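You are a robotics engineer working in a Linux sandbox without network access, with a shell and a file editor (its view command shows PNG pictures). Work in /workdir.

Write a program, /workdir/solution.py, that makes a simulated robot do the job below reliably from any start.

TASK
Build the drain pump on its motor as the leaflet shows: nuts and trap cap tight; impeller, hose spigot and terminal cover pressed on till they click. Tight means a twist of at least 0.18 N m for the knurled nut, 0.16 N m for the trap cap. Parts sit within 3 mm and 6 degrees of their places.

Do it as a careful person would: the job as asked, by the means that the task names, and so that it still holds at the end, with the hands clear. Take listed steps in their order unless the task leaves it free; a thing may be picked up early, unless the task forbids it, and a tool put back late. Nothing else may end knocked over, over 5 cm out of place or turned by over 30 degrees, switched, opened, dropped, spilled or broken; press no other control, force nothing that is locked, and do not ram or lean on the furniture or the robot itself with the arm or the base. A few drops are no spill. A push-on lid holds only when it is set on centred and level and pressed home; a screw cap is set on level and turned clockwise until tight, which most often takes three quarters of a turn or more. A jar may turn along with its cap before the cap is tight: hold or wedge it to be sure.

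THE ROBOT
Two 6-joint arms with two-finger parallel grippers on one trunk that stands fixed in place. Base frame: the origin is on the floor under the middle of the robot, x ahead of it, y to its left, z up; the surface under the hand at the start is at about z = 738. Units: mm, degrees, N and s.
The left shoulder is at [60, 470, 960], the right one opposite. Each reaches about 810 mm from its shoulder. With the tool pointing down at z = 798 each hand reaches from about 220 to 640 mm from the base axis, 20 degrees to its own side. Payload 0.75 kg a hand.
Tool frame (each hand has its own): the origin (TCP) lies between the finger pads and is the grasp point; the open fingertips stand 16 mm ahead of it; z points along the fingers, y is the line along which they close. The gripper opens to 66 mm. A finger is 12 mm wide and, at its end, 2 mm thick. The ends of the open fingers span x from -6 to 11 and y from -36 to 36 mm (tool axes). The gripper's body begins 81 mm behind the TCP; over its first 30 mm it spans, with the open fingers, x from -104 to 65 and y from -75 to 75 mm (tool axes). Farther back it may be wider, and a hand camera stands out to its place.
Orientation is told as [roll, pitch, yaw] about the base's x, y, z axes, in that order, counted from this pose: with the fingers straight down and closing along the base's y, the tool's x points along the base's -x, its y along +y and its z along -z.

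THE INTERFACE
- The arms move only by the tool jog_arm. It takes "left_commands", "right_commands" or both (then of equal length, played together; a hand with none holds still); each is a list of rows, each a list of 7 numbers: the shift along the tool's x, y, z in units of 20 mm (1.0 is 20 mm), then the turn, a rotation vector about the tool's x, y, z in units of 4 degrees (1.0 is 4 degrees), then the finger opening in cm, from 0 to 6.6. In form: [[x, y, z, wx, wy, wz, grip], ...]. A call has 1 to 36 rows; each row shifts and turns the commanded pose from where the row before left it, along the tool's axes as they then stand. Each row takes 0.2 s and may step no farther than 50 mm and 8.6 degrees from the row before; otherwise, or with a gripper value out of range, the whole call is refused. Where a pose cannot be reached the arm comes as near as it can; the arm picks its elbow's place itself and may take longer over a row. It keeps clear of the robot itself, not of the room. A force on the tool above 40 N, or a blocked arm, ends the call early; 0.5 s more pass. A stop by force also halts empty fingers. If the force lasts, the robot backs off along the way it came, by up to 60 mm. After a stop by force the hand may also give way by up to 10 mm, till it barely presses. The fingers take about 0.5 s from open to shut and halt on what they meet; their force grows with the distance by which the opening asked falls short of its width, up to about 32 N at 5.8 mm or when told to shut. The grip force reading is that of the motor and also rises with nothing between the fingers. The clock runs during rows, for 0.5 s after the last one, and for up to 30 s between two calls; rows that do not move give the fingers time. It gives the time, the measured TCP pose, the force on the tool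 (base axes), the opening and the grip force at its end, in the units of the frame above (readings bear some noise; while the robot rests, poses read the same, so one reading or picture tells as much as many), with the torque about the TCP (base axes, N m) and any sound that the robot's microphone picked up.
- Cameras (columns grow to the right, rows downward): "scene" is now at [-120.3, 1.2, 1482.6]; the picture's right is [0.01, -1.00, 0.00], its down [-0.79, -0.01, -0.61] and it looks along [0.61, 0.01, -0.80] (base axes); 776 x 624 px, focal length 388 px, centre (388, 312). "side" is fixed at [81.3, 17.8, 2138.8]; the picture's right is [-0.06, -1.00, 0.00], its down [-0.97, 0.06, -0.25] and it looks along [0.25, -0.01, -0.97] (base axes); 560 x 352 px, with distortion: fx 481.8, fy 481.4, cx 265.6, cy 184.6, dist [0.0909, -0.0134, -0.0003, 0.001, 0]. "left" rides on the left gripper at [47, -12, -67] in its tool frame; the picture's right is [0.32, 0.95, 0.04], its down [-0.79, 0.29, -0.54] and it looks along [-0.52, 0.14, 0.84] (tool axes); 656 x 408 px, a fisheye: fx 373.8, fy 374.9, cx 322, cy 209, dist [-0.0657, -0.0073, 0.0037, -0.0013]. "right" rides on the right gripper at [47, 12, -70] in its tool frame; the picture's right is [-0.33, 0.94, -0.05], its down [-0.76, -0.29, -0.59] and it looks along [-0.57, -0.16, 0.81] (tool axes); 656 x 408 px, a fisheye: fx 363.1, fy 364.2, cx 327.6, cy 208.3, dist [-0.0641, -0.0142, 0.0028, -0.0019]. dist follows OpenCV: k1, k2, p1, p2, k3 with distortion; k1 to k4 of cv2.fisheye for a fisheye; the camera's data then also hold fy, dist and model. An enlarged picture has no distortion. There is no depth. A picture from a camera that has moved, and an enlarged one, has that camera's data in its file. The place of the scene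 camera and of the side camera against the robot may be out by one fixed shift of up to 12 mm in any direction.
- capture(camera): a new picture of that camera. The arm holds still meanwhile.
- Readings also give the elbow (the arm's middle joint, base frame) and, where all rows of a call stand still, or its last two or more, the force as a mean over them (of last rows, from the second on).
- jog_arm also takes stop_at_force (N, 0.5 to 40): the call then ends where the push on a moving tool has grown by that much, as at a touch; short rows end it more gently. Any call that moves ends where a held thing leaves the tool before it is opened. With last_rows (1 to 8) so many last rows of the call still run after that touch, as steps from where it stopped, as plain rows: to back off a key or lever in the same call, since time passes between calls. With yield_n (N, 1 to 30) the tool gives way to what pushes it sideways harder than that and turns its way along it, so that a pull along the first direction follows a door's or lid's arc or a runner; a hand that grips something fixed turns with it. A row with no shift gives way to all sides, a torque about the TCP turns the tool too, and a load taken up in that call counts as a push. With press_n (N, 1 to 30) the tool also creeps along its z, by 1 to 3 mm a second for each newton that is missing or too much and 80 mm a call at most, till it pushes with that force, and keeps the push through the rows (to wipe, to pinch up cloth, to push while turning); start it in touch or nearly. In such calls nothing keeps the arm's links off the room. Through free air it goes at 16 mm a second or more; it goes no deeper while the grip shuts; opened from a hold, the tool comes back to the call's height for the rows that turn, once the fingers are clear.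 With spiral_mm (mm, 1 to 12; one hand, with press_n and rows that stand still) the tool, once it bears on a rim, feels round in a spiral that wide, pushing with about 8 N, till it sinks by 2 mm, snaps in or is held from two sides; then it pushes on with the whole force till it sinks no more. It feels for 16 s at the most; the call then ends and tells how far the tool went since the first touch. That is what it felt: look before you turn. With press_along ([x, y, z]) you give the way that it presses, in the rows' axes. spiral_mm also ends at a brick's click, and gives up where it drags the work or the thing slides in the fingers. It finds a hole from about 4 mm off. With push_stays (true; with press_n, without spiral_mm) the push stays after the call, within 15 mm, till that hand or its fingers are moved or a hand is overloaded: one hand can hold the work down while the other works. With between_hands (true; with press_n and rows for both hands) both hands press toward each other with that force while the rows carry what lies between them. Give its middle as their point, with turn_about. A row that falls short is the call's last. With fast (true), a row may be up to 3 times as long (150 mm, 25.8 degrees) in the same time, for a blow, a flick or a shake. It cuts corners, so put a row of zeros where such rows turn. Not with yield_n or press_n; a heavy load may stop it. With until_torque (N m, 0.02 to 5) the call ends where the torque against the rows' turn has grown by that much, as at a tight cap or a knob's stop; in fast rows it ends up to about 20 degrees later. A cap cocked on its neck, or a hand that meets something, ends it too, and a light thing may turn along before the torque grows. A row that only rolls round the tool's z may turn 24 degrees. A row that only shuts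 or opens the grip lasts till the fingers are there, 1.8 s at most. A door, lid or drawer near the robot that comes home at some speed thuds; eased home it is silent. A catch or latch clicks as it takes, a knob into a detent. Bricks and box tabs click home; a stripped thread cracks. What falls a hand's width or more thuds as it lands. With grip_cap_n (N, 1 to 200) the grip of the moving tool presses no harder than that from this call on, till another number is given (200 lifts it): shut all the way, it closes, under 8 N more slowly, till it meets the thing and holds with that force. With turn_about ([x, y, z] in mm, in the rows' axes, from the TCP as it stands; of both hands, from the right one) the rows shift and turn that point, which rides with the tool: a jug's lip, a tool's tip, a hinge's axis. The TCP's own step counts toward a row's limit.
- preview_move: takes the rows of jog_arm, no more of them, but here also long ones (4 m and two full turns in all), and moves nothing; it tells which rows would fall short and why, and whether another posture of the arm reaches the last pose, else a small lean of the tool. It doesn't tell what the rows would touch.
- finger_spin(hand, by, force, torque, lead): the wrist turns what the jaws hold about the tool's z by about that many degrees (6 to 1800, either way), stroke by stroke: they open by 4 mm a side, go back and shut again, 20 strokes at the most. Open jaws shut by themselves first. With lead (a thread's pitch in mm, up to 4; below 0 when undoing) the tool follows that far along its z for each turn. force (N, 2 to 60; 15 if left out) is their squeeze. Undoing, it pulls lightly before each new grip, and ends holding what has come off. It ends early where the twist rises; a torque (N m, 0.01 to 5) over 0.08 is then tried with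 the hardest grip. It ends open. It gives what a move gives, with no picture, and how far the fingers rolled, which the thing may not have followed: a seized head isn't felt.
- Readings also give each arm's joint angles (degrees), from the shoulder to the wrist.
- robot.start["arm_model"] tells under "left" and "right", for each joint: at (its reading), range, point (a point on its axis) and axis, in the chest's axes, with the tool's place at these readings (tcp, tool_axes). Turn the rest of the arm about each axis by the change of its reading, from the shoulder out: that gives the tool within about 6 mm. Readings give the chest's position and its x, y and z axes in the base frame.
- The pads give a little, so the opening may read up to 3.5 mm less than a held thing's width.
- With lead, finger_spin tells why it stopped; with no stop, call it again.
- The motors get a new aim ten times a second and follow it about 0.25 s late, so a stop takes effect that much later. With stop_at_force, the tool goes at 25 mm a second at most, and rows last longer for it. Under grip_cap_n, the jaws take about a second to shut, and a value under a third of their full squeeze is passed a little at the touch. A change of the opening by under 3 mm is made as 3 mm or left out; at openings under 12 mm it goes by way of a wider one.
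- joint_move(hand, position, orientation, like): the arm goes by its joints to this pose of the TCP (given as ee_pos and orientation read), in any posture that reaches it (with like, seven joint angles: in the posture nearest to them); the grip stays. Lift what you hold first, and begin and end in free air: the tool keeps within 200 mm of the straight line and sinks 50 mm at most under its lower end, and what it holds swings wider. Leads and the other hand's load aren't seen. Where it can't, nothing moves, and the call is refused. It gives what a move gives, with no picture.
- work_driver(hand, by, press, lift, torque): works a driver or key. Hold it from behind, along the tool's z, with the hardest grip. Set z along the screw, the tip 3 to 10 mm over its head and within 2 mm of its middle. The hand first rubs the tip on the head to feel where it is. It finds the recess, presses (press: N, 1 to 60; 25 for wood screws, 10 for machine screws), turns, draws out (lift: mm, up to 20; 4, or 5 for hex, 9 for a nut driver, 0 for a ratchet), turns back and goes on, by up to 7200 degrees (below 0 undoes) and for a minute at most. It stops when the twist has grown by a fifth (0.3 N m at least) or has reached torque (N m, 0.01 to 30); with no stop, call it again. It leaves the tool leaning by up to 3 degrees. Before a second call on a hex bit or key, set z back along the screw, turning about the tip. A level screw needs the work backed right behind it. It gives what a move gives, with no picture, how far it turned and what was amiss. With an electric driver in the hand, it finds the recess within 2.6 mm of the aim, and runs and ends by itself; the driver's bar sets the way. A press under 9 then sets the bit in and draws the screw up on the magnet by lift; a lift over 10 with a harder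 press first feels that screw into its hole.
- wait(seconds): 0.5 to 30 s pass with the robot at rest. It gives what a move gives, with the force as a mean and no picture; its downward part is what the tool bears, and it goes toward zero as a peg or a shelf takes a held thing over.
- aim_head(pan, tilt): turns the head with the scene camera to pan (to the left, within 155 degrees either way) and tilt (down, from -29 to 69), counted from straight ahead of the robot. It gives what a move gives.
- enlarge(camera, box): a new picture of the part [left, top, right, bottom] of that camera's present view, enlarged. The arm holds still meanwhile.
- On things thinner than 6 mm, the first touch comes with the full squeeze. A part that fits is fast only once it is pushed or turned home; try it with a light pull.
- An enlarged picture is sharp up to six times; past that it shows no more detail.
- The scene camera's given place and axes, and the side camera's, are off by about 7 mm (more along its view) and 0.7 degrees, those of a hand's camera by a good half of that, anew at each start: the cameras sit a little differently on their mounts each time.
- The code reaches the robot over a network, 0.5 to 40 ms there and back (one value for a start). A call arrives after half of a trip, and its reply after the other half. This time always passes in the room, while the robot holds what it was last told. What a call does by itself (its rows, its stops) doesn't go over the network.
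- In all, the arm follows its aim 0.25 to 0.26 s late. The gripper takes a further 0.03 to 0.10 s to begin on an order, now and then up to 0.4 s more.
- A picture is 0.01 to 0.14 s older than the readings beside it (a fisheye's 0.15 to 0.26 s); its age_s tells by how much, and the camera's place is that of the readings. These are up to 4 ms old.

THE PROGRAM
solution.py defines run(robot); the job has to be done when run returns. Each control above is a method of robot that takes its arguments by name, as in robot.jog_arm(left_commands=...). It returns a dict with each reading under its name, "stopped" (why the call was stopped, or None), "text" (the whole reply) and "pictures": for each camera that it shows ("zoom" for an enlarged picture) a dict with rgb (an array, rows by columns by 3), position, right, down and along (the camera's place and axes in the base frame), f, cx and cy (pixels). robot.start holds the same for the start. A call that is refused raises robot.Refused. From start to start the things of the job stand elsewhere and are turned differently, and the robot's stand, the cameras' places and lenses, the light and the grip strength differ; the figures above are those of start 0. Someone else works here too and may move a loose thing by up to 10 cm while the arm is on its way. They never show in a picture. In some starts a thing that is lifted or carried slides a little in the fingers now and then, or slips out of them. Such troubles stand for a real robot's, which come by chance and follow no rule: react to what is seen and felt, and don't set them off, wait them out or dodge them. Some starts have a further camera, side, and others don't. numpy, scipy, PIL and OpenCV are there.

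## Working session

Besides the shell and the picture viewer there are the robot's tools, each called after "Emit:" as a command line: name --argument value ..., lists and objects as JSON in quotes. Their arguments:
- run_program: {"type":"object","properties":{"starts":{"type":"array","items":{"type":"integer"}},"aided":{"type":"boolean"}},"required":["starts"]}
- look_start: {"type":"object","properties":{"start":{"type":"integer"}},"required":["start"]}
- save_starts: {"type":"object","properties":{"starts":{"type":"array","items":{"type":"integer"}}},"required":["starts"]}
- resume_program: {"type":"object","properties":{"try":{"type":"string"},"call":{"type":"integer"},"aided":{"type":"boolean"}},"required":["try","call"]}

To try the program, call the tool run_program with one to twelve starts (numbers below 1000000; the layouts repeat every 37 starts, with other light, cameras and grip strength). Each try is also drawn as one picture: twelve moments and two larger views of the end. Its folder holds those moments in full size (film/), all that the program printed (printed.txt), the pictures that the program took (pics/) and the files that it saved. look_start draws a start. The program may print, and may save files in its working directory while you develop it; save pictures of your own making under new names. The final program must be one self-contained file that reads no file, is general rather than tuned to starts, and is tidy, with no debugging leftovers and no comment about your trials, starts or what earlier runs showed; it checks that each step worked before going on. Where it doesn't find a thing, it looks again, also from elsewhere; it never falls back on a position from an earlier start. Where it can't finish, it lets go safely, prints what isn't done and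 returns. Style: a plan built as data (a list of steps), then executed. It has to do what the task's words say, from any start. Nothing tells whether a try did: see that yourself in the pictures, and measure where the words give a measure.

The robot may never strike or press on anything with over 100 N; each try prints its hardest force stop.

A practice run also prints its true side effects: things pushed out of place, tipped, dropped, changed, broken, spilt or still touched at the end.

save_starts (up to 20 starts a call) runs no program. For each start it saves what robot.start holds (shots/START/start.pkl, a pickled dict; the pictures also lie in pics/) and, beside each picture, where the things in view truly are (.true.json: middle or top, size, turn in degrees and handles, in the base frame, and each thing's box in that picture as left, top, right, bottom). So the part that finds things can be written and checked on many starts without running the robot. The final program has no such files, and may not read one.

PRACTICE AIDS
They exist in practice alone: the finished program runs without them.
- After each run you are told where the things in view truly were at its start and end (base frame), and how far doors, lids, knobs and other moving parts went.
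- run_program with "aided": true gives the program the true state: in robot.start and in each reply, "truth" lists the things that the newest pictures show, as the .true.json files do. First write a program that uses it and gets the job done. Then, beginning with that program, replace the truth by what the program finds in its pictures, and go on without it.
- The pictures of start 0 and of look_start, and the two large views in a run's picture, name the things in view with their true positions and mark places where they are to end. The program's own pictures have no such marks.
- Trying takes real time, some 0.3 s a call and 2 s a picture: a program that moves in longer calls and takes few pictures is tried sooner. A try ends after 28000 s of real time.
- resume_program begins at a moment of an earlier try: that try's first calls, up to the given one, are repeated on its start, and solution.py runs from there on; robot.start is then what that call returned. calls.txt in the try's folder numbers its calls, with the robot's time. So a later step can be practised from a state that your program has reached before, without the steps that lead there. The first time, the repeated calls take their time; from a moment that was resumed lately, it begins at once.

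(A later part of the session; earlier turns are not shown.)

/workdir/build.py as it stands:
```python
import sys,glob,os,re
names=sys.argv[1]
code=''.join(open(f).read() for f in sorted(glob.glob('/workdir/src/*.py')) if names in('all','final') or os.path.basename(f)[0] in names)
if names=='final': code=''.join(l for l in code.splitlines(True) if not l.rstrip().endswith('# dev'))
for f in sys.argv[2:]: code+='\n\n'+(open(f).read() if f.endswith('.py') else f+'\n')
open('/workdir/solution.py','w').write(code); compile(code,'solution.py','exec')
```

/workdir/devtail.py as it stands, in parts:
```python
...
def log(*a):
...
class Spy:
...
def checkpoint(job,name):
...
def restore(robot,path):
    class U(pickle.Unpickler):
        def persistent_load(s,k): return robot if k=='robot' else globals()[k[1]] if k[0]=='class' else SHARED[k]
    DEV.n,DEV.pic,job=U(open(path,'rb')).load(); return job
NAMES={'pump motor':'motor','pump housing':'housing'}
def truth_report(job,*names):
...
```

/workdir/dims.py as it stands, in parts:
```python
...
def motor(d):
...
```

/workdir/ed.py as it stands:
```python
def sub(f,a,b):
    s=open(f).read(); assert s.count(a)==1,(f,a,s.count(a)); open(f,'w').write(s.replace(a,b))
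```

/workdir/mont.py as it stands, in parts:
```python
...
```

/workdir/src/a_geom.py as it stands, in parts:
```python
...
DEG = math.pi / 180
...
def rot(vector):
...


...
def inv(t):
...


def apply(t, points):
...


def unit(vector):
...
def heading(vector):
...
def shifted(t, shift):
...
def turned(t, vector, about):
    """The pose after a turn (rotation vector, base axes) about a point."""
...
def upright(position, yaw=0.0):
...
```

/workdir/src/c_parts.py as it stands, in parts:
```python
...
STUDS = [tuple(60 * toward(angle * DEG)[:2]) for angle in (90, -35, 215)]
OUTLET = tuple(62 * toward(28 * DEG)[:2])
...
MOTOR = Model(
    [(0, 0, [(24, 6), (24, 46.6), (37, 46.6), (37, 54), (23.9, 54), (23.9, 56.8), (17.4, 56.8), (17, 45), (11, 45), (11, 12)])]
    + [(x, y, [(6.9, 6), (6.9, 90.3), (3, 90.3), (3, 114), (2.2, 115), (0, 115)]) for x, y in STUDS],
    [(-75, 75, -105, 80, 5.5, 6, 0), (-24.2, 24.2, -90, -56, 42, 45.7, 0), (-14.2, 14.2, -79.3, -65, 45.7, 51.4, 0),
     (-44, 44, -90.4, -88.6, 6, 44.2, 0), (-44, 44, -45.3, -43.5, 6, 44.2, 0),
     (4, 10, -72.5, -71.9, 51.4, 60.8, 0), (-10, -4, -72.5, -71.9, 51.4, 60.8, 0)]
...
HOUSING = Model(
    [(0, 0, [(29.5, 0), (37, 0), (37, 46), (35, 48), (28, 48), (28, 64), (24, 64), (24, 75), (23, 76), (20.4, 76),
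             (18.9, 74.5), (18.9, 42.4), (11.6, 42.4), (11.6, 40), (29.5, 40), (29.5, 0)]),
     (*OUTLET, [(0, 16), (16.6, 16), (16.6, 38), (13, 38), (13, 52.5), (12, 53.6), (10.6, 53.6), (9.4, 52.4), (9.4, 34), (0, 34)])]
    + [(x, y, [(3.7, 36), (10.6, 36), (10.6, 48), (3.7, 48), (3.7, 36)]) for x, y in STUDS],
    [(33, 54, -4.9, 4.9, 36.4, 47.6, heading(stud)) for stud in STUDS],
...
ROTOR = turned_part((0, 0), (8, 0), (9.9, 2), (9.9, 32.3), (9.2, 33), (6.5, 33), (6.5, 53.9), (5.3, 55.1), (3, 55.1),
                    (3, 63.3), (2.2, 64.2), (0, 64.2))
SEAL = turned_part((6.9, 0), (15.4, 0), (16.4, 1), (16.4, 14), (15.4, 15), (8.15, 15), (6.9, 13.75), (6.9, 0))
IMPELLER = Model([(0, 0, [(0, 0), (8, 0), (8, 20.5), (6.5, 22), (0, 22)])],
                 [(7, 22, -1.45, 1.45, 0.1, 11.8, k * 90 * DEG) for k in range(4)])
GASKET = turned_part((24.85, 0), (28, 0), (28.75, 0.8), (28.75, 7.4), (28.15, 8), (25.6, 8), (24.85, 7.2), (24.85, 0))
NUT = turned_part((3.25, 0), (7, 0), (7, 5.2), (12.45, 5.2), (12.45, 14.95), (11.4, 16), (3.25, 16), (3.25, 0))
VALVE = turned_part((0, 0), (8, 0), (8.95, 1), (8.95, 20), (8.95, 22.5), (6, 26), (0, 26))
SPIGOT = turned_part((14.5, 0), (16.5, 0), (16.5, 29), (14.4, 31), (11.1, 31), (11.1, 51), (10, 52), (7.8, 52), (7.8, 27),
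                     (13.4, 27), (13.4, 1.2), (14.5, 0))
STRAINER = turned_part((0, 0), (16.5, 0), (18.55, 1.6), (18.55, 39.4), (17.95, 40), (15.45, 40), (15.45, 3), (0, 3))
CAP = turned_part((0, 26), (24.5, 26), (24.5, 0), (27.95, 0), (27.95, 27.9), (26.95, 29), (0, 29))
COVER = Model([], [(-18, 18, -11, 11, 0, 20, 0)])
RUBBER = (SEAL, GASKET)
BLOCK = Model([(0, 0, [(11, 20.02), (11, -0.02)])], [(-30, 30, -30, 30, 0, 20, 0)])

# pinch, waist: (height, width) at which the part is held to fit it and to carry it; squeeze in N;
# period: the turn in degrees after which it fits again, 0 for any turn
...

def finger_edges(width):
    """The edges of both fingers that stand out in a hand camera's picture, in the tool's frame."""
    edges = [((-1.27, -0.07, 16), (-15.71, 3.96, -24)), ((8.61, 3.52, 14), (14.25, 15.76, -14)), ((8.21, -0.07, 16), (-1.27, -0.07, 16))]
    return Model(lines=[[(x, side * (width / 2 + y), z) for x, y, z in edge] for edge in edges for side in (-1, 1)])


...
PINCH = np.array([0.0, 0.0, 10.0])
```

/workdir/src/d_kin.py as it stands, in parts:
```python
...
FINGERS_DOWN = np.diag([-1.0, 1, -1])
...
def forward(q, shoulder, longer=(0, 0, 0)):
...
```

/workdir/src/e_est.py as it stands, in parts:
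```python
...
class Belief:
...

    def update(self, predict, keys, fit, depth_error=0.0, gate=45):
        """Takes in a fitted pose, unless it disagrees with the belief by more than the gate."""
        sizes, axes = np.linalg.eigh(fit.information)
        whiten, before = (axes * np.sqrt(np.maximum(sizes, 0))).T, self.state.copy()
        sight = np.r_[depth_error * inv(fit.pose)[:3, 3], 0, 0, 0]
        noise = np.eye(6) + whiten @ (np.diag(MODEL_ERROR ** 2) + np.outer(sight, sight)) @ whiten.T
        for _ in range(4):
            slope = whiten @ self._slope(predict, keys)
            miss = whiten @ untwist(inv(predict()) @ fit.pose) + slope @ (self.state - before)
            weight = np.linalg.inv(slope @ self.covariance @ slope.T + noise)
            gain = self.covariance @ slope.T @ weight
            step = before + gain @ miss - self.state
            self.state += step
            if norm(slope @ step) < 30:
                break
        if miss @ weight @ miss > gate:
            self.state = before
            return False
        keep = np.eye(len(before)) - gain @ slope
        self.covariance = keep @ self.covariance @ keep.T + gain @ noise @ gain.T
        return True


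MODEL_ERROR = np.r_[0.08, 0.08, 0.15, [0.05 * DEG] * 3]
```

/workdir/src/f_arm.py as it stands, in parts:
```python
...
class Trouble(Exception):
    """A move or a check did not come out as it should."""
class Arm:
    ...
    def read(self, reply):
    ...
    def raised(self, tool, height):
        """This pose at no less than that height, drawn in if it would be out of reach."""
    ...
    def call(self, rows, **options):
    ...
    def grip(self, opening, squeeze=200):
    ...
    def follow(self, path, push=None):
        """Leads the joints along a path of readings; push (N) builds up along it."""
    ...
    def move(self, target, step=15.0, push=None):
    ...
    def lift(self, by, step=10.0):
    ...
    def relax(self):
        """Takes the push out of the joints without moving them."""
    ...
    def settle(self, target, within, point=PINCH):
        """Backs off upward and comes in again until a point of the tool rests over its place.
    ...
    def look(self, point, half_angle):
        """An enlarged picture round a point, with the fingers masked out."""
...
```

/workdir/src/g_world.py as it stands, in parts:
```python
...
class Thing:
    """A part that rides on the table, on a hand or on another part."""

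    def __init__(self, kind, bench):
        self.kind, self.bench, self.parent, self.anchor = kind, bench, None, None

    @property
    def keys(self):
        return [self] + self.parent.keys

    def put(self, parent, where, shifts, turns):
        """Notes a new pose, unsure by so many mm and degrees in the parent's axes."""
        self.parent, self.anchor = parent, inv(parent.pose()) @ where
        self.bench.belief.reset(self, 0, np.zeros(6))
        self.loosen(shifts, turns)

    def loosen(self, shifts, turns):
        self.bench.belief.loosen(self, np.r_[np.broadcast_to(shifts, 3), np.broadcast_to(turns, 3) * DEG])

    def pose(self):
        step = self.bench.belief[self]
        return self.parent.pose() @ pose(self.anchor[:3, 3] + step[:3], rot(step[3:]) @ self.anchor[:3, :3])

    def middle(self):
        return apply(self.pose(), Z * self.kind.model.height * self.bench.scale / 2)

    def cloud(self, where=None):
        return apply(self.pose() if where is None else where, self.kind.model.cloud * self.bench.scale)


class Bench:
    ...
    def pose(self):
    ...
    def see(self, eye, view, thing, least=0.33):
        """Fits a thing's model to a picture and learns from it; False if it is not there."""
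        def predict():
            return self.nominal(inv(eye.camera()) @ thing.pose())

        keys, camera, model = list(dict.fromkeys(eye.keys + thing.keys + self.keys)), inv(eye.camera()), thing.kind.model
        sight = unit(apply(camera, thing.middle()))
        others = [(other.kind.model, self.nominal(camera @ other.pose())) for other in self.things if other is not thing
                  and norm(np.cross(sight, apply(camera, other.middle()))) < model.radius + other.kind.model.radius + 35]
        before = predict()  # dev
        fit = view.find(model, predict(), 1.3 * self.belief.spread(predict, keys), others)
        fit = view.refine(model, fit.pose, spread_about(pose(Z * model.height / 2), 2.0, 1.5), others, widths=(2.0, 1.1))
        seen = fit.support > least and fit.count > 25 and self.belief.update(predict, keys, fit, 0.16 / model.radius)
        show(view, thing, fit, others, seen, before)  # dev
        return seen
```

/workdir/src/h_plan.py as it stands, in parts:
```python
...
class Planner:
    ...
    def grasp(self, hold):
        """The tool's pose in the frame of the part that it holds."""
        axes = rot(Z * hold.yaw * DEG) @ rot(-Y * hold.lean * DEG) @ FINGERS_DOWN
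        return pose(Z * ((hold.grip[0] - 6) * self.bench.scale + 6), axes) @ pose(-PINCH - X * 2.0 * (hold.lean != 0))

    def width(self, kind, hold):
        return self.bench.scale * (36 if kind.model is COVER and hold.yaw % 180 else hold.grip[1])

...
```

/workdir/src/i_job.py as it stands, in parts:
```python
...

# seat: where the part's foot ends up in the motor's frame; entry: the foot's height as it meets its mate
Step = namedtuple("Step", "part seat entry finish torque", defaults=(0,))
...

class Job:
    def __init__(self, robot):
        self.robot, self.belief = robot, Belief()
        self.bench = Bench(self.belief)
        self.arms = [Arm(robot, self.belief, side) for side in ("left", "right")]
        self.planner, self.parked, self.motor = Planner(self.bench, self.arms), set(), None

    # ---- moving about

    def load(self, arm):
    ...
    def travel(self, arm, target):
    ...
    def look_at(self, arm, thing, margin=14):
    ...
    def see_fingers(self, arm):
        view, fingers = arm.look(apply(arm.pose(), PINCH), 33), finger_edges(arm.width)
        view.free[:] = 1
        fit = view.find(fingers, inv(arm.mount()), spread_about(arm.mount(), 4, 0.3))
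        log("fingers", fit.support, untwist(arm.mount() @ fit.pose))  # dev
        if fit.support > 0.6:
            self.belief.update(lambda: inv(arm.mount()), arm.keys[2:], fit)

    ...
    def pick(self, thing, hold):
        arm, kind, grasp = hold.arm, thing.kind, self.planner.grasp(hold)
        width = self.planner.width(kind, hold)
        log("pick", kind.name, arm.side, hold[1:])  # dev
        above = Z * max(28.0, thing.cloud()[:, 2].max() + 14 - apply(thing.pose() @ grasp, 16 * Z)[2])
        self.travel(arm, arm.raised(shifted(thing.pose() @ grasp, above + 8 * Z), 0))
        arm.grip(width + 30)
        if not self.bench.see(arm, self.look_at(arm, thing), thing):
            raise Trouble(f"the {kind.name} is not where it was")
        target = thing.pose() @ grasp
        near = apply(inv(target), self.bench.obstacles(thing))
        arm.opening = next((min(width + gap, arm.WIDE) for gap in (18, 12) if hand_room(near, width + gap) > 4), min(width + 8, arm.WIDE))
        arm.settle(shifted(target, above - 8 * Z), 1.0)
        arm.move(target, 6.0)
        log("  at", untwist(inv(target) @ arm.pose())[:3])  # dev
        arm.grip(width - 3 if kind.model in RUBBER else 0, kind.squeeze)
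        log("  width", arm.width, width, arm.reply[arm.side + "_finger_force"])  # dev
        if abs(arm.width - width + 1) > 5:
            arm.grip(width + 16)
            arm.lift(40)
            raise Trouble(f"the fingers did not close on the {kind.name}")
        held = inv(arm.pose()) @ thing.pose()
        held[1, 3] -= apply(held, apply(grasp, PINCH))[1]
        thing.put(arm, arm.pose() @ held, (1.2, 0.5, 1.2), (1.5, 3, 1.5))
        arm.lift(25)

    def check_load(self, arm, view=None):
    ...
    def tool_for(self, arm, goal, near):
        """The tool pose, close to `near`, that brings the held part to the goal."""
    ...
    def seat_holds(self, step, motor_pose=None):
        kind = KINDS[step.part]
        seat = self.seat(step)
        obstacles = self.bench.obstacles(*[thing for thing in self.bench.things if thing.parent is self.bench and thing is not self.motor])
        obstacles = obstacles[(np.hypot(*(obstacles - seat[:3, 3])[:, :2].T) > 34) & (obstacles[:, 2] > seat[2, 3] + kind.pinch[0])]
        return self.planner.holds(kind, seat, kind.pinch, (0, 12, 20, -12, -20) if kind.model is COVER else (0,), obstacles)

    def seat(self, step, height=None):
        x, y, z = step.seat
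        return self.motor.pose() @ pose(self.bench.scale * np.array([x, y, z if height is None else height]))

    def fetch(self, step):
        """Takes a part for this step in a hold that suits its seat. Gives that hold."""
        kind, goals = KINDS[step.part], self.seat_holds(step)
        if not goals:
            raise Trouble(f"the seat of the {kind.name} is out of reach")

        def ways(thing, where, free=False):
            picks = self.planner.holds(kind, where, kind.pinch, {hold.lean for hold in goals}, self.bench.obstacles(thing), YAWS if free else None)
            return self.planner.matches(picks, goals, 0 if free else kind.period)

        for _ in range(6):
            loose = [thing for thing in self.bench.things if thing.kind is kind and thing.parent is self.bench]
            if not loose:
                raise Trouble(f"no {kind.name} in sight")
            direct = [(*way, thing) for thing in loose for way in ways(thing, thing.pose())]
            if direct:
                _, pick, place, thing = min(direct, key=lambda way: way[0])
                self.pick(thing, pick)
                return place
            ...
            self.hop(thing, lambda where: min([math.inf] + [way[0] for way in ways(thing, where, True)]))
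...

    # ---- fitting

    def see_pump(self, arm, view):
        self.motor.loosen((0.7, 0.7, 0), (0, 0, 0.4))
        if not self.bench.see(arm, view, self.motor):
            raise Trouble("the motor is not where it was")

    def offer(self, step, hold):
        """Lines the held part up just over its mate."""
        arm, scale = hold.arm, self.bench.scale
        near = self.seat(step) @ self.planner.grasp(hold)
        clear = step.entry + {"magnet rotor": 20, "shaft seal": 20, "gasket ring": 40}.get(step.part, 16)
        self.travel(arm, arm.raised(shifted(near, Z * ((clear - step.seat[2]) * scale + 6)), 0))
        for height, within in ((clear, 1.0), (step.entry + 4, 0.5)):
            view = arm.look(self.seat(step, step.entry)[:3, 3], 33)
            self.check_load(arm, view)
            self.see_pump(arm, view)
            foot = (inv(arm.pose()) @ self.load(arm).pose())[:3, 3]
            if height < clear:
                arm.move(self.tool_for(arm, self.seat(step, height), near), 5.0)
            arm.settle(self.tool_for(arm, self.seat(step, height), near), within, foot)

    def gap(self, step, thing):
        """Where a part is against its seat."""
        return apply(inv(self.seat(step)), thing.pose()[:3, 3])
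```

View /workdir/tmp/g.png

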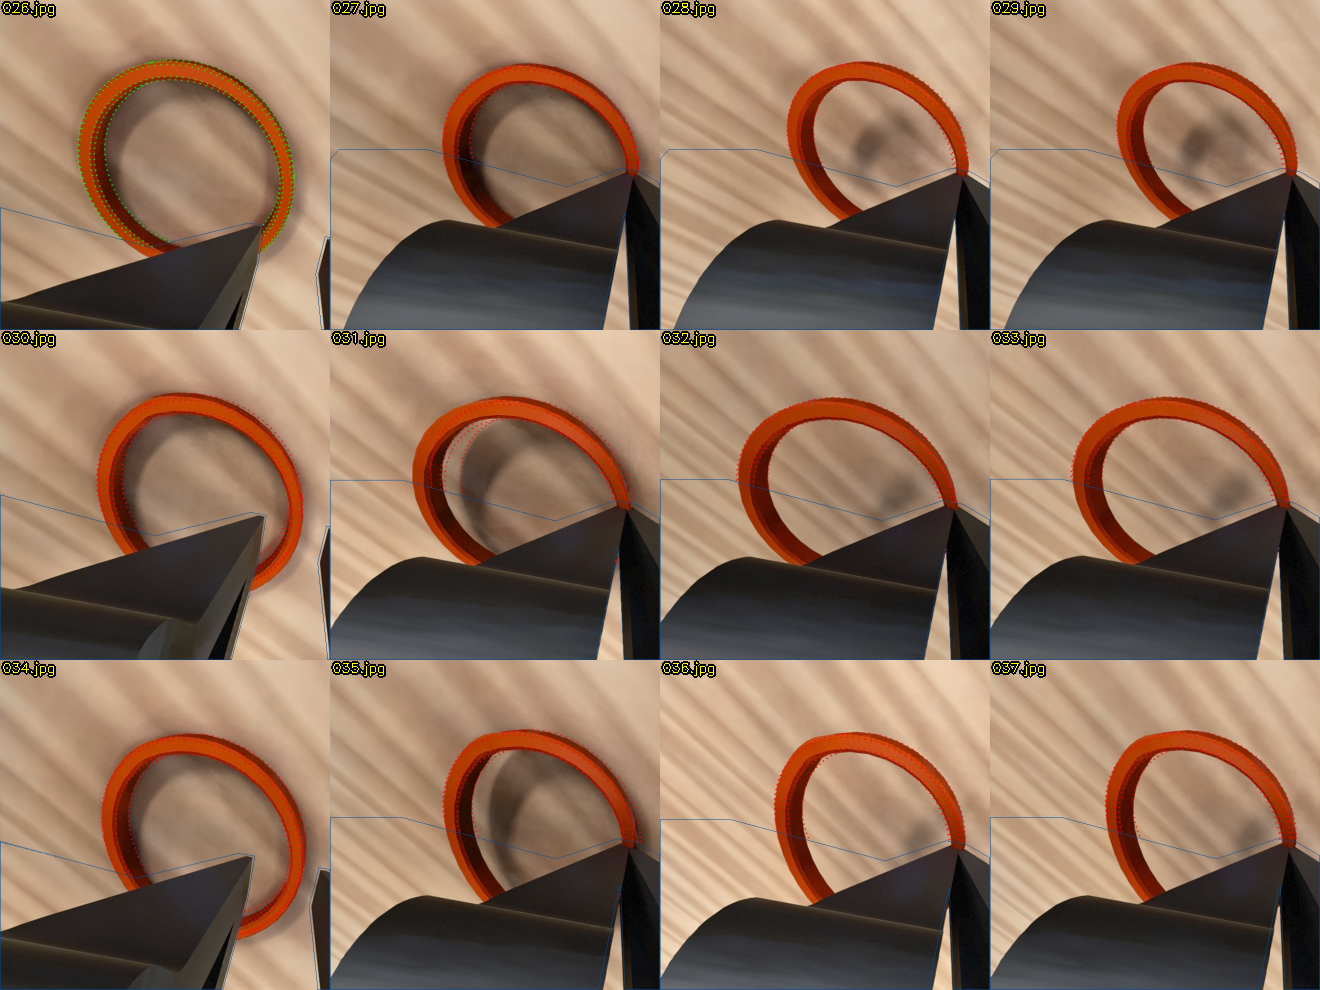

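```bash
cd /workdir && python - <<'E'
from ed import sub
s=open('src/c_parts.py').read()
a=s.index('# pinch, waist:'); b=s.index('def finger_edges')
s=s[:a]+'''# A grip is across the part's axis, or on its wall at that radius.
Grip = namedtuple("Grip", "height width wall", defaults=(0,))
# pinch: the grip to fit the part with; waist: the grip to carry it with; squeeze in N;
# period: the turn in degrees after which it fits again, 0 for any turn
Kind = namedtuple("Kind", "name model pinch waist squeeze period")
KINDS = {kind.name: kind for kind in [
    Kind("motor", MOTOR, None, None, 0, 360),
    Kind("rotor block", BLOCK, None, None, 0, 90),
    Kind("magnet rotor", ROTOR, Grip(50, 13), Grip(28, 20), 20, 0),
    Kind("shaft seal", SEAL, Grip(13, 33), Grip(11, 33), 8, 0),
    Kind("impeller", IMPELLER, Grip(19.5, 16), Grip(20, 16), 30, 0),
    Kind("gasket ring", GASKET, Grip(8.5, 4, 26.8), Grip(8, 4, 26.8), 8, 0),
    Kind("housing", HOUSING, Grip(72, 48), Grip(73, 48), 30, 360),
    Kind("knurled nut", NUT, Grip(11.5, 25), Grip(11.5, 25), 25, 0),
    Kind("check valve", VALVE, Grip(22, 18), Grip(16, 18), 12, 0),
    Kind("hose spigot", SPIGOT, Grip(40, 22), Grip(21, 33), 30, 0),
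    Kind("coin strainer", STRAINER, Grip(36, 37), Grip(28, 37), 12, 0),
    Kind("trap cap", CAP, Grip(16, 56), Grip(16, 56), 25, 0),
    Kind("terminal cover", COVER, Grip(14, 22), Grip(12, 22), 25, 180),
]}


'''+s[b:]
open('src/c_parts.py','w').write(s)
sub('src/h_plan.py','''        axes = rot(Z * hold.yaw * DEG) @ rot(-Y * hold.lean * DEG) @ FINGERS_DOWN
        return pose(Z * ((hold.grip[0] - 6) * self.bench.scale + 6), axes) @ pose(-PINCH - X * 2.0 * (hold.lean != 0))
''','''        side = hold.arm.sign * hold.grip.wall * self.bench.scale
        axes = rot(-X * np.sign(side) * 12 * DEG) @ rot(-Y * hold.lean * DEG) @ FINGERS_DOWN
        pinch = pose((0, side, (hold.grip.height - 6) * self.bench.scale + 6), axes)
        return upright((0, 0, 0), hold.yaw * DEG) @ pinch @ pose(-PINCH - X * (2.0 if hold.lean or side else 0.0))
''')
sub('src/h_plan.py','hold.grip[1])','hold.grip.width)')
sub('src/i_job.py','kind.pinch[0]','kind.pinch.height')
sub('src/i_job.py','arm.grip(width - 3 if kind.model in RUBBER else 0, kind.squeeze)','arm.grip(max(width - 4.5, 1.0) if kind.model in RUBBER else 0, kind.squeeze)')
sub('src/e_est.py','def update(self, predict, keys, fit, depth_error=0.0, gate=45):\n        """Takes in a fitted pose, unless it disagrees with the belief by more than the gate."""',
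 'def update(self, predict, keys, fit, size, blur=0.16):\n        """Takes in the fitted pose of a model of this size that is true to `blur` mm, unless it contradicts the belief."""')
sub('src/e_est.py','''        sight = np.r_[depth_error * inv(fit.pose)[:3, 3], 0, 0, 0]
        noise = np.eye(6) + whiten @ (np.diag(MODEL_ERROR ** 2) + np.outer(sight, sight)) @ whiten.T
''','''        errors = blur * whiten @ np.c_[np.diag([0.5, 0.5, 1.0, *[0.7 / size] * 3]), np.r_[inv(fit.pose)[:3, 3] / size, 0, 0, 0]]
        noise = np.eye(6) + errors @ errors.T
''')
sub('src/e_est.py','> gate:','> 45:')
sub('src/e_est.py','''

MODEL_ERROR = np.r_[0.08, 0.08, 0.15, [0.05 * DEG] * 3]
''','')
sub('src/g_world.py','fit, 0.16 / model.radius)','fit, max(model.radius, model.height / 3), 0.8 if model is GASKET else 0.16)')
sub('src/i_job.py','arm.keys[2:], fit)','arm.keys[2:], fit, 150)')
sub('devtail.py','''job=U(open(path,'rb')).load(); return job''','''job=U(open(path,'rb')).load(); return job''')
E
python build.py all devtail.py exp3.py "CP='/workdir/runs/016_start17/cp/3.pkl'; STEPS=[3,4,5]"
```

```text
(no output)
```

Emit:
resume_program --try "016_start17" --call 156 --aided true

```text
start 17: the program ran to its end; ended at 514 s after 96 calls; force stops 0; side effects: dp nut1 is still touched; picture: runs/019_start17/film.png
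truly, at the start (base frame, mm): pump motor middle [297.0, 35.0, 808.0], turned 173.0 degrees; magnet rotor middle [524.0, 354.0, 782.0], turned 84.0 degrees; shaft seal middle [433.0, -96.0, 757.0]; gasket ring middle [337.0, 461.0, 753.0]; pump housing middle [409.0, 236.0, 788.0], turned -98.0 degrees; check valve middle [440.0, -11.0, 763.0], turned -73.0 degrees; coin strainer middle [252.0, -145.0, 770.0], turned 173.0 degrees; impeller middle [424.0, -330.0, 761.0], turned -103.0 degrees; knurled nut middle [307.0, 361.0, 758.0], turned -4.0 degrees; knurled nut middle [246.0, 462.0, 758.0], turned 44.0 degrees; knurled nut middle [231.0, -268.0, 758.0], turned 77.0 degrees; hose spigot middle [439.0, -212.0, 766.0], turned -125.0 degrees; trap cap middle [537.0, -256.0, 764.0], turned 62.0 degrees; terminal cover middle [559.0, -148.0, 760.0], turned -122.0 degrees; rotor block middle [285.0, 219.0, 780.0], turned 94.0 degrees
truly, at the end (base frame, mm): pump motor middle [295.0, 34.0, 808.0], turned 171.0 degrees; magnet rotor middle [294.0, 21.0, 798.0], turned 120.0 degrees; shaft seal middle [292.0, 22.0, 808.0]; gasket ring middle [294.0, 23.0, 809.0]; pump housing middle [286.0, 10.0, 844.0], turned 171.0 degrees; check valve middle [440.0, -11.0, 763.0], turned -73.0 degrees; coin strainer middle [252.0, -145.0, 770.0], turned 173.0 degrees; impeller middle [294.0, 21.0, 832.0], turned -120.0 degrees; knurled nut middle [284.0, -40.0, 867.0], turned 113.0 degrees; knurled nut middle [246.0, 462.0, 758.0], turned 44.0 degrees; knurled nut middle [231.0, -268.0, 758.0], turned 77.0 degrees; hose spigot middle [439.0, -212.0, 766.0], turned -125.0 degrees; trap cap middle [537.0, -256.0, 764.0], turned 62.0 degrees; terminal cover middle [559.0,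 -148.0, 760.0], turned -122.0 degrees; rotor block middle [285.0, 219.0, 780.0], turned 94.0 degrees; leaflet middle [716.0, 52.0, 892.0], turned -87.0 degrees
```

```bash
cd /workdir && cat runs/019_start17/log.txt | cut -c1-420 | grep -v "^left\|^right\|^chest\|^head"; python mont.py 4 360 runs/019_start17/v/*.jpg
```

```text
156 0 pick gasket ring left (0, 330, Grip(height=8.5, width=4, wall=26.8))
161 252   see 26 gasket ring ok 0.71 1023 [-0.1  0.4  1.1  0.3  0.1  0. ]
164 258   settle 3 [ 0.32  0.18 -0.68]
165 259   at [ 0.49 -0.32 -0.63]
166 261   width 0.0 4.11 15.8
170 268   see 27 gasket ring ok 0.34 397 [-3.3  0.9  0.6 -5.9 -9.2  1.8]
170 268   held [  4.66 -25.75  24.56] [  9.72 -11.58 -55.27]
170 268   see 27 motor ok 0.68 791 [ 0.  -0.4  0.1  0.  -0.  -0. ]
173 273   settle 3 [-0.64  1.04 -0.73]
175 274   see 28 gasket ring ok 0.55 371 [-0.3 -0.8 -1.2 -0.8  7.6 -1.1]
175 274   held [  4.79 -25.97  24.89] [  4.97  -9.55 -56.28]
175 274   see 28 motor ok 0.74 770 [-0.4  0.3 -0.1  0.   0.1 -0. ]
182 287   settle 6 [-0.59 -0.19  0.82]
182 287 CHECKPOINT o3 call 182
182 287 gap [0.56 0.27 8.01]
183 288 gap [-0.41 -0.7   1.01]
184 289 F 3 [-0.24 -0.96 -1.44] [-1.5, 2.1, 8.6]
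185 290 relaxed [-0.02 -0.96 -1.19]
190 295   see 29 motor ok 0.69 1100 [ 0.2  0.3 -0.1  0.  -0.1 -0. ]
190 295   see 29 gasket ring ok 0.55 571 [-1.2  1.6  6.6 -3.3 -0.9  0. ]
190 295 gap [-2.24 -3.18  1.25]
191 295   TRUTH gasket ring [-0.1 -3.7 59.4] foot [65.2] tilt None yaw None motor [297.0, 34.0, 808.0] 173.0
191 295 CHECKPOINT 4 call 191
191 295 pick housing left (0, 105, Grip(height=72, width=48, wall=0))
195 300   see 30 housing ok 0.58 1148 [-0.7 -0.3  0.3  0.   0.1 -0.5]
196 302   settle 1 [ 0.52  0.69 -1.1 ]
197 303   at [-0.92  0.26 -0.43]
198 304   width 47.1 49.26 33.0
202 312   see 31 housing ok 0.63 1120 [-0.   0.2  0.3  0.  -0.1  0. ]
202 312   held [ 0.45  0.02 83.6 ] [  0.22   0.04 -57.3 ]
202 312   see 31 motor ok 0.77 673 [-0.4 -0.  -0.3 -0.  -0.  -0.1]
208 323   settle 6 [-0.63 -1.44 -0.05]
210 324   see 32 housing ok 0.64 1120 [-0. -0.  0. -0.  0.  0.]
210 324   held [ 0.45  0.02 83.58] [  0.22   0.02 -57.3 ]
210 324   see 32 motor ok 0.76 687 [ 0.3 -0.3 -0.4 -0.1 -0.1  0. ]
214 330   settle 3 [ 0.1  -0.33 -0.16]
214 330 CHECKPOINT o4 call 214
214 330 gap [-0.14  0.32 29.6 ]
215 334 gap [-1.93  2.32  4.8 ]
216 335 F 3 [-2.24  2.62  3.98] [4.8, -8.9, 17.2]
217 336 relaxed [-2.24  2.61  3.98]
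222 340   see 33 motor ok 0.65 674 [-0.2 -0.1 -0.   0.  -0.  -0. ]
222 340   see 33 housing NO 0.37 1125 [ 0.9 -4.  -1.7 -0.4  2.8 -0.4]
222 340 gap [-3.03  4.14  3.98]
223 340   TRUTH pump housing [ 6.8 11.9 94.4] foot [ 50.6 138.3] tilt 4 yaw 173.0 motor [297.0, 34.0, 808.0] 173.0
223 340 CHECKPOINT 5 call 223
223 340 pick knurled nut left (0, 0, Grip(height=11.5, width=25, wall=0))
227 347   see 34 knurled nut ok 0.53 372 [-0.6 -0.8  1.3  0.2  0.2  0. ]
229 350   settle 2 [ 0.41 -0.59  0.34]
230 352   at [-1.27  0.39 -0.22]
231 353   width 24.6 25.65 22.5
235 360   see 35 knurled nut ok 0.76 160 [-0.4  0.1  0.5  0.4 -0.2  0. ]
235 360   held [ 1.13  0.15 20.43] [ -0.02  -0.62 -57.29]
235 360   see 35 motor ok 0.7 151 [-0.4  0.5 -0.9  0.4 -0.9 -0.2]
236 362   settle 1 [ 0.63  0.19 -1.94]
238 363   see 36 knurled nut ok 0.77 162 [-0.1  0.   0.2  0.3 -0.   0. ]
238 363   held [ 1.17  0.16 20.36] [ -0.02  -0.8  -57.29]
238 363   see 36 motor ok 0.73 131 [ 0.5 -0.1 -0.  -0.1  0.2  0.1]
242 370   settle 3 [ 0.41  0.18 -1.11]
242 370 CHECKPOINT o5 call 242
242 370 gap [-0.38 -0.23 16.34]
243 372 gap [0.35 0.31 5.97]
244 373 F 3 [0.54 0.26 5.34] [7.1, -17.4, 18.0]
244 373 CHECKPOINT s5 call 244
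245 411    ! finger_spin {'stopped': 'the arm has no room for the strokes', 'fingers rolled': 125.0, 'strokes': 5}
245 411    ! t: 411.3
r
245 411 [ 1.81 -0.03 16.21] [-66.28  49.13  45.49   0.21  86.9  156.12] t: 411.3
fingers rolled: 125.0
strokes: 5
stopped: the arm has no room for the strokes
246 411   TRUTH knurled nut [ -1.2  59.1 115.9] foot [108.1 123.7] tilt 0 yaw 137.0 motor [296.0, 34.0, 808.0] 172.0
247 434    ! finger_spin {'stopped': 'the arm has no room for the strokes', 'fingers rolled': 3.0, 'strokes': 3}
247 434    ! t: 434.1
247 434 [ 2.21 -0.14 15.92] [-66.72  49.28  45.25   1.37  87.18 175.31] t: 434.1
fingers rolled: 3.0
strokes: 3
stopped: the arm has no room for the strokes
248 434   TRUTH knurled nut [ -0.4  60.2 115.9] foot [107.1 123.7] tilt 0 yaw 136.0 motor [296.0, 34.0, 808.0] 172.0
249 489    ! finger_spin {'stopped': 'the arm has no room for the strokes', 'fingers rolled': 3.0, 'strokes': 3}
249 489    ! t: 489.0
rig
249 489 [4.4  1.28 0.83] [-67.11  49.44  47.83   1.7   84.17 175.21] t: 489.0
fingers rolled: 3.0
strokes: 3
stopped: the arm has no room for the strokes
250 489   TRUTH knurled nut [ -0.7  60.3 115.9] foot [107.1 123.7] tilt 0 yaw 136.0 motor [295.0, 33.0, 808.0] 171.0
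251 514    ! finger_spin {'stopped': 'the arm has no room for the strokes', 'fingers rolled': 22.0, 'strokes': 3}
251 514    ! t: 514.1

251 514 [ 4.36  0.6  -0.29] [-67.16  49.46  48.02   1.86  84.08 164.14] t: 514.1
fingers rolled: 22.0
strokes: 3
stopped: the arm has no room for the strokes
252 514   TRUTH knurled nut [ -0.7  60.3 114.9] foot [107.1 123.7] tilt 0 yaw 113.0 motor [295.0, 34.0, 808.0] 171.0
```

View /workdir/tmp/g.png

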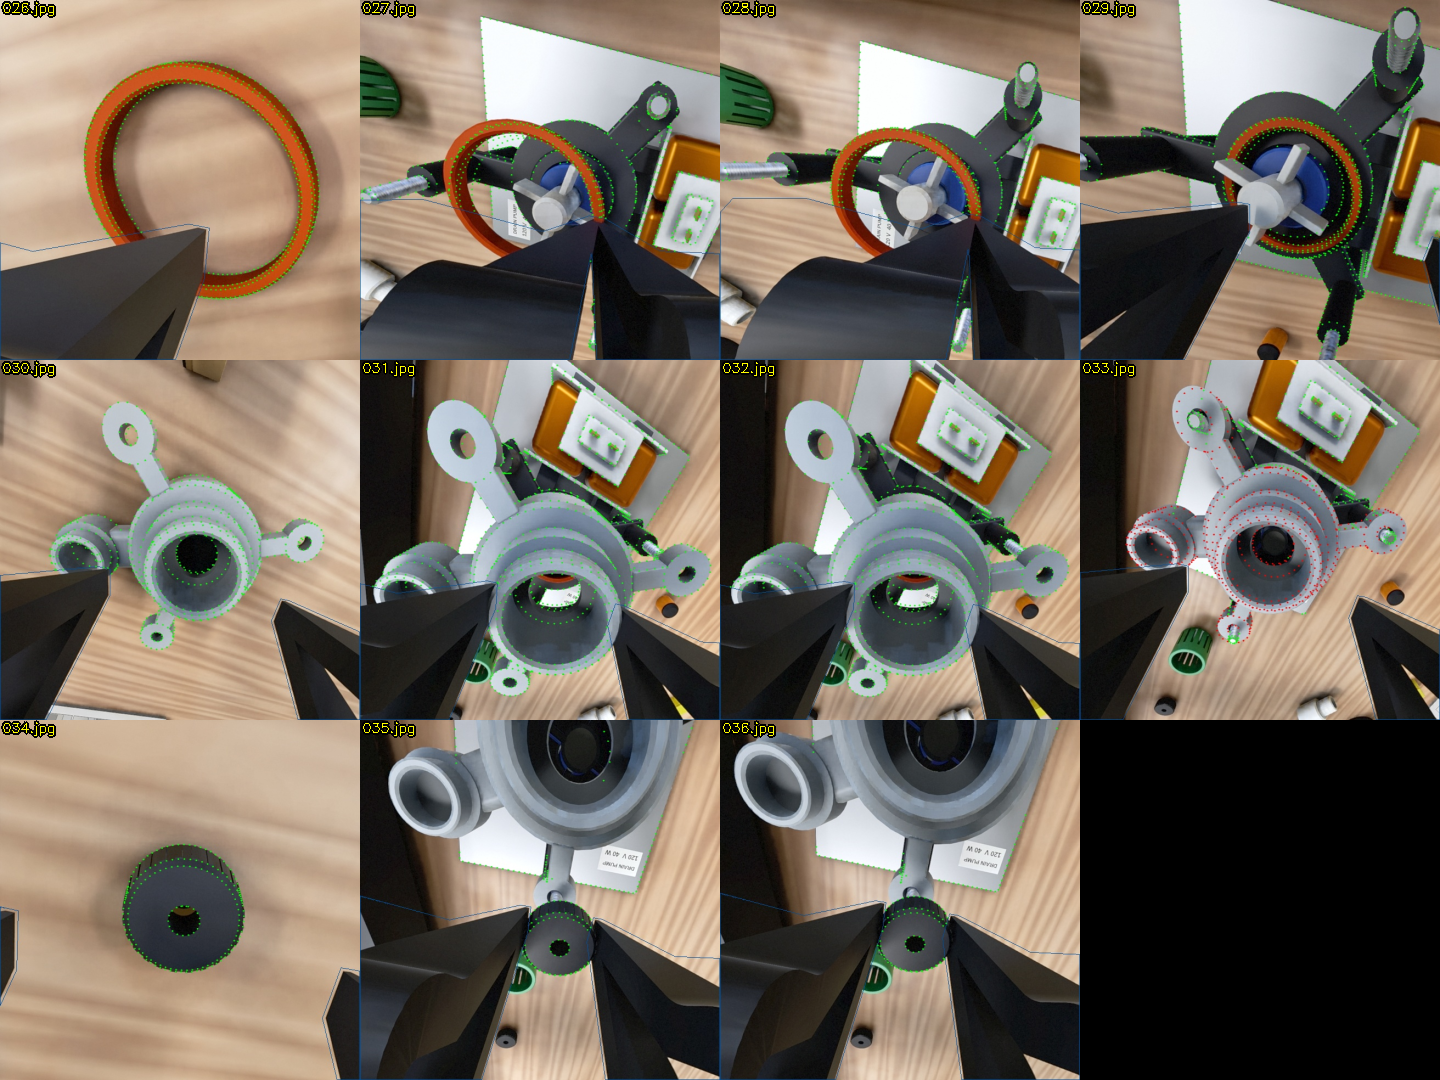

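```bash
cd /workdir
python - <<'E'
from ed import sub
s=open('src/i_job.py').read()
a=s.index('# seat: where'); b=s.index('class Job')
s=s[:a]+'''# Heights are those of the part's foot in the motor's frame. The part is lined up at `hover`, meets its
# mate at `entry`, is lowered by hand to `lowered` and is then brought to its seat by the finish.
Step = namedtuple("Step", "part mate site hover entry lowered seat finish torque", defaults=(0,))
AXIS = (0, 0)
PLAN = [
    Step("magnet rotor", "motor", AXIS, 70, 54, 19, 17, "rest"),
    Step("shaft seal", "magnet rotor", AXIS, 92, 72, 50.3, 50.3, "rest"),
    Step("impeller", "magnet rotor", AXIS, 97, 81, 72.5, 71, "click"),
    Step("gasket ring", "motor", AXIS, 100, 62, 54, 54, "rest"),
    Step("housing", "motor", AXIS, 97, 79, 54.3, 54.3, "rest"),
    *[Step("knurled nut", "motor", stud, 133, 115, 107.5, 102.3, "screw", 0.18) for stud in STUDS],
    Step("check valve", "housing", OUTLET, 124, 108, 94, 88.3, "rest"),
    Step("hose spigot", "housing", OUTLET, 128, 108, 94, 92.3, "click"),
    Step("coin strainer", "housing", AXIS, 146, 130, 102.5, 96.7, "rest"),
    Step("trap cap", "housing", AXIS, 150, 130, 122, 118.3, "screw", 0.16),
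    Step("terminal cover", "motor", (0, -72.2), 76, 52, 47, 45.7, "click"),
]


'''+s[b:]
a=s.index('    def seat(self'); b=s.index('    def fetch')
s=s[:a]+'''    def fitted(self, name):
        return next((thing for thing in self.bench.things if thing.kind.name == name and thing.step), None)

    def seat(self, step, height=None):
        """The pose of the part's foot on its way in, in line with its mate."""
        scale, site, mate = self.bench.scale, np.array([*step.site, 0.0]), self.fitted(step.mate)
        if mate:
            site = apply(inv(self.motor.pose()) @ mate.pose(), scale * (site + Z * (step.entry - mate.step.seat))) / scale
        return self.motor.pose() @ pose(scale * np.r_[site[:2], step.seat if height is None else height])

'''+s[b:]
a=s.index('    # ---- fitting')
s=s[:a]+'''    # ---- fitting

    def see_pump(self, arm, view):
        self.motor.loosen((0.7, 0.7, 0), (0, 0, 0.4))
        if not any([self.bench.see(arm, view, thing) for thing in (self.fitted("housing"), self.motor) if thing]):
            raise Trouble("the motor is not where it was")

    def gap(self, step, thing):
        """Where a part's foot is against its seat."""
        return apply(inv(self.seat(step)), thing.pose()[:3, 3])

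    def line_up(self, step, hold, height, within):
        """Looks at the held part and at the pump, and brings the part in line at this height."""
        arm = hold.arm
        view = arm.look(self.seat(step, step.entry)[:3, 3], 33)
        self.check_load(arm, view)
        self.see_pump(arm, view)
        target = self.tool_for(arm, self.seat(step, height), self.seat(step) @ self.planner.grasp(hold))
        if arm.pose()[2, 3] > target[2, 3] + 10:
            arm.move(target, 5.0)
        arm.settle(target, within, (inv(arm.pose()) @ self.load(arm).pose())[:3, 3])

    def lower(self, step, arm):
        """Lowers the held part with a light push; False if it catches on its mate."""
        thing = self.load(arm)
        arm.move(self.tool_for(arm, self.seat(step, step.lowered), arm.pose()), 2.0)
        for push in (3, 6, 0):
            short = self.gap(step, thing)[2] / self.bench.scale + step.seat - step.lowered
            log("  lowered", self.gap(step, thing), short)  # dev
            if short < 1.5 or not push:
                return short < 0.5 * min(step.entry - step.lowered, 10)
            arm.follow([arm.q] * 2, -push * Z)

    def hook(self, step, arm):
        """Lays the soft ring round its boss, the far side first."""
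        target = self.tool_for(arm, self.seat(step), arm.pose())
        inward = (self.seat(step)[:3, 3] - apply(target, PINCH)) * (1, 1, 0)
        target = shifted(target, inward - unit(inward) * self.load(arm).kind.pinch.wall * self.bench.scale)
        dipped = turned(target, np.cross(Z, unit(inward)) * 6 * DEG, apply(target, PINCH))
        for tool, ahead, above in ((dipped, 3.5, 11), (dipped, 3.5, 3), (dipped, -1.5, 2.5), (target, -0.5, 0)):
            arm.move(shifted(tool, ahead * unit(inward) + above * Z), 2.0)
            log("  hook", apply(inv(self.seat(step)), apply(arm.pose(), PINCH)))  # dev
        return True

    def insert(self, step, hold):
        arm = hold.arm
        self.travel(arm, arm.raised(self.seat(step, step.hover + 6) @ self.planner.grasp(hold), 0))
        self.line_up(step, hold, step.hover, 1.2)
        arm.sounds = ""
        for _ in range(6):
            self.line_up(step, hold, step.entry + 4, 0.6)
            if (self.hook if hold.grip.wall else self.lower)(step, arm):
                return
            arm.relax()
            arm.move(self.tool_for(arm, self.seat(step, step.entry + 8), arm.pose()), 3.0)
        raise Trouble(f"the {step.part} does not go in")

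    def click(self, step, arm):
        for push in range(4, 36, 3):
            if "snap" in arm.sounds:
                break
            arm.follow([arm.q] * 2, -push * Z)
            log("  push", push, self.gap(step, self.load(arm)), arm.reply[arm.side + "_wrist_force"])  # dev

    def rest(self, step, arm):
        pass

    def let_go(self, step, arm):
        thing = self.load(arm)
        arm.relax()
        arm.grip(arm.width + (7 if thing.kind.pinch.wall else 13))
        yaw = heading((inv(self.seat(step)) @ thing.pose())[:3, 0])
        play = 2.5 if thing.kind.pinch.wall else 0.7
        thing.put(self.motor, self.seat(step) @ upright((0, 0, 0), yaw), (play, play, 3), (2, 2, 2))
        arm.lift(self.bench.scale * (thing.kind.model.height - thing.kind.pinch.height) + 32 + 20 * bool(thing.kind.pinch.wall), 5.0)
        arm.grip(arm.WIDE)
        view = self.look_at(arm, thing, 45)
        self.see_pump(arm, view)
        self.bench.see(arm, view, thing)
        log("  seated", self.gap(step, thing), thing.pose()[:2, 2] / DEG)  # dev
        thing.put(self.motor, self.seat(step) @ upright((0, 0, 0), yaw), (0.7, 0.7, 0.3), (0.4, 0.4, 2))
        self.bench.see(arm, view, thing)
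        log("  seated", self.gap(step, thing), thing.pose()[:2, 2] / DEG)  # dev
        thing.step = step
'''
open('src/i_job.py','w').write(s)
sub('src/g_world.py','''    """A part that rides on the table, on a hand or on another part."""
''','''    """A part that rides on the table, on a hand or on the motor. `step` is the one that fitted it."""
    step = None
''')
sub('src/h_plan.py','12 * DEG','15 * DEG')
sub('src/i_job.py','(1.2, 0.5, 1.2), (1.5, 3, 1.5))','(1.2, 0.5, 1.2), (1.5, 3, 1.5))\n        if hold.grip.wall:\n            thing.loosen(2, 5)')
sub('src/i_job.py','max(width - 4.5, 1.0)','width - 4.5')
E
cat > exp3.py <<'E'
def screw(job,step,arm):
    th=job.load(arm)
    def tq(): return float(np.dot(arm.reply[arm.side+'_torque'],forward(arm.q,arm.shoulder)[:3,2]))
    def roll(by,rate,**kw):
        n=int(abs(by)/rate)+1; c=arm.q+arm.lag
        arm.call([(0,0,0,0,0,by/n/4)]*n,**kw); c[5]+=by*DEG; arm.lag=c-arm.q
        log('roll',by,'q',arm.q/DEG,'lag',arm.lag/DEG,'tq',tq(),'pinch',apply(inv(job.seat(step)),apply(arm.pose(),PINCH)),arm.width,arm.reply[arm.side+'_finger_force'])
    w=arm.width
    for k in range(5):
        while arm.q[5]<150*DEG and tq()>-0.1:
            roll(min(100,160-arm.q[5]/DEG),20); truth_report(job,step.part)
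        if tq()<-0.1: break
        arm.grip(w+9); arm.relax(); roll(-300,24); arm.grip(0,6)
    arm.grip(w+9); roll(-100,24); arm.grip(0,200)
    for k in range(22):
        roll(2,1)
    truth_report(job,step.part)
    raise SystemExit
Job.screw=screw
def trial(job,i):
    step=PLAN[i]
    held=[a for a in job.arms if job.load(a)]
    if held: arm=held[0]
    else:
        hold=job.fetch(step); arm=hold.arm
        job.insert(step,hold); checkpoint(job,'o%d'%i)
    getattr(job,step.finish)(step,arm)
    job.let_go(step,arm)
    truth_report(job,step.part)
    checkpoint(job,i+1)
def run(robot):
    robot=Spy(robot); job=restore(robot,CP)
    for i in STEPS: trial(job,i)
E
python build.py all devtail.py exp3.py "CP='/workdir/runs/016_start17/cp/3.pkl'; STEPS=[3,4,5]"
```

```text
(no output)
```

Emit:
resume_program --try "016_start17" --call 156 --aided true

```text
start 17: the program ran to its end; ended at 490 s after 178 calls; force stops 0; side effects: none; picture: runs/020_start17/film.png
truly, at the start (base frame, mm): pump motor middle [297.0, 35.0, 808.0], turned 173.0 degrees; magnet rotor middle [524.0, 354.0, 782.0], turned 84.0 degrees; shaft seal middle [433.0, -96.0, 757.0]; gasket ring middle [337.0, 461.0, 753.0]; pump housing middle [409.0, 236.0, 788.0], turned -98.0 degrees; check valve middle [440.0, -11.0, 763.0], turned -73.0 degrees; coin strainer middle [252.0, -145.0, 770.0], turned 173.0 degrees; impeller middle [424.0, -330.0, 761.0], turned -103.0 degrees; knurled nut middle [307.0, 361.0, 758.0], turned -4.0 degrees; knurled nut middle [246.0, 462.0, 758.0], turned 44.0 degrees; knurled nut middle [231.0, -268.0, 758.0], turned 77.0 degrees; hose spigot middle [439.0, -212.0, 766.0], turned -125.0 degrees; trap cap middle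 [537.0, -256.0, 764.0], turned 62.0 degrees; terminal cover middle [559.0, -148.0, 760.0], turned -122.0 degrees; rotor block middle [285.0, 219.0, 780.0], turned 94.0 degrees
truly, at the end (base frame, mm): pump motor middle [269.0, 22.0, 808.0], turned 157.0 degrees; magnet rotor middle [264.0, 10.0, 798.0], turned 96.0 degrees; shaft seal middle [263.0, 12.0, 808.0]; gasket ring middle [264.0, 11.0, 808.0]; pump housing middle [252.0, 1.0, 844.0], turned 157.0 degrees; check valve middle [440.0, -11.0, 763.0], turned -73.0 degrees; coin strainer middle [252.0, -145.0, 770.0], turned 173.0 degrees; impeller middle [264.0, 10.0, 832.0], turned -148.0 degrees; knurled nut middle [240.0, -46.0, 867.0], turned -29.0 degrees; knurled nut middle [246.0, 462.0, 758.0], turned 44.0 degrees; knurled nut middle [231.0, -268.0, 758.0], turned 77.0 degrees; hose spigot middle [439.0, -212.0, 766.0], turned -125.0 degrees; trap cap middle [537.0, -256.0, 764.0], turned 62.0 degrees; terminal cover middle [559.0, -148.0, 760.0], turned -122.0 degrees; rotor block middle [285.0, 219.0, 780.0], turned 94.0 degrees; leaflet middle [716.0, 52.0, 892.0], turned -87.0 degrees
```

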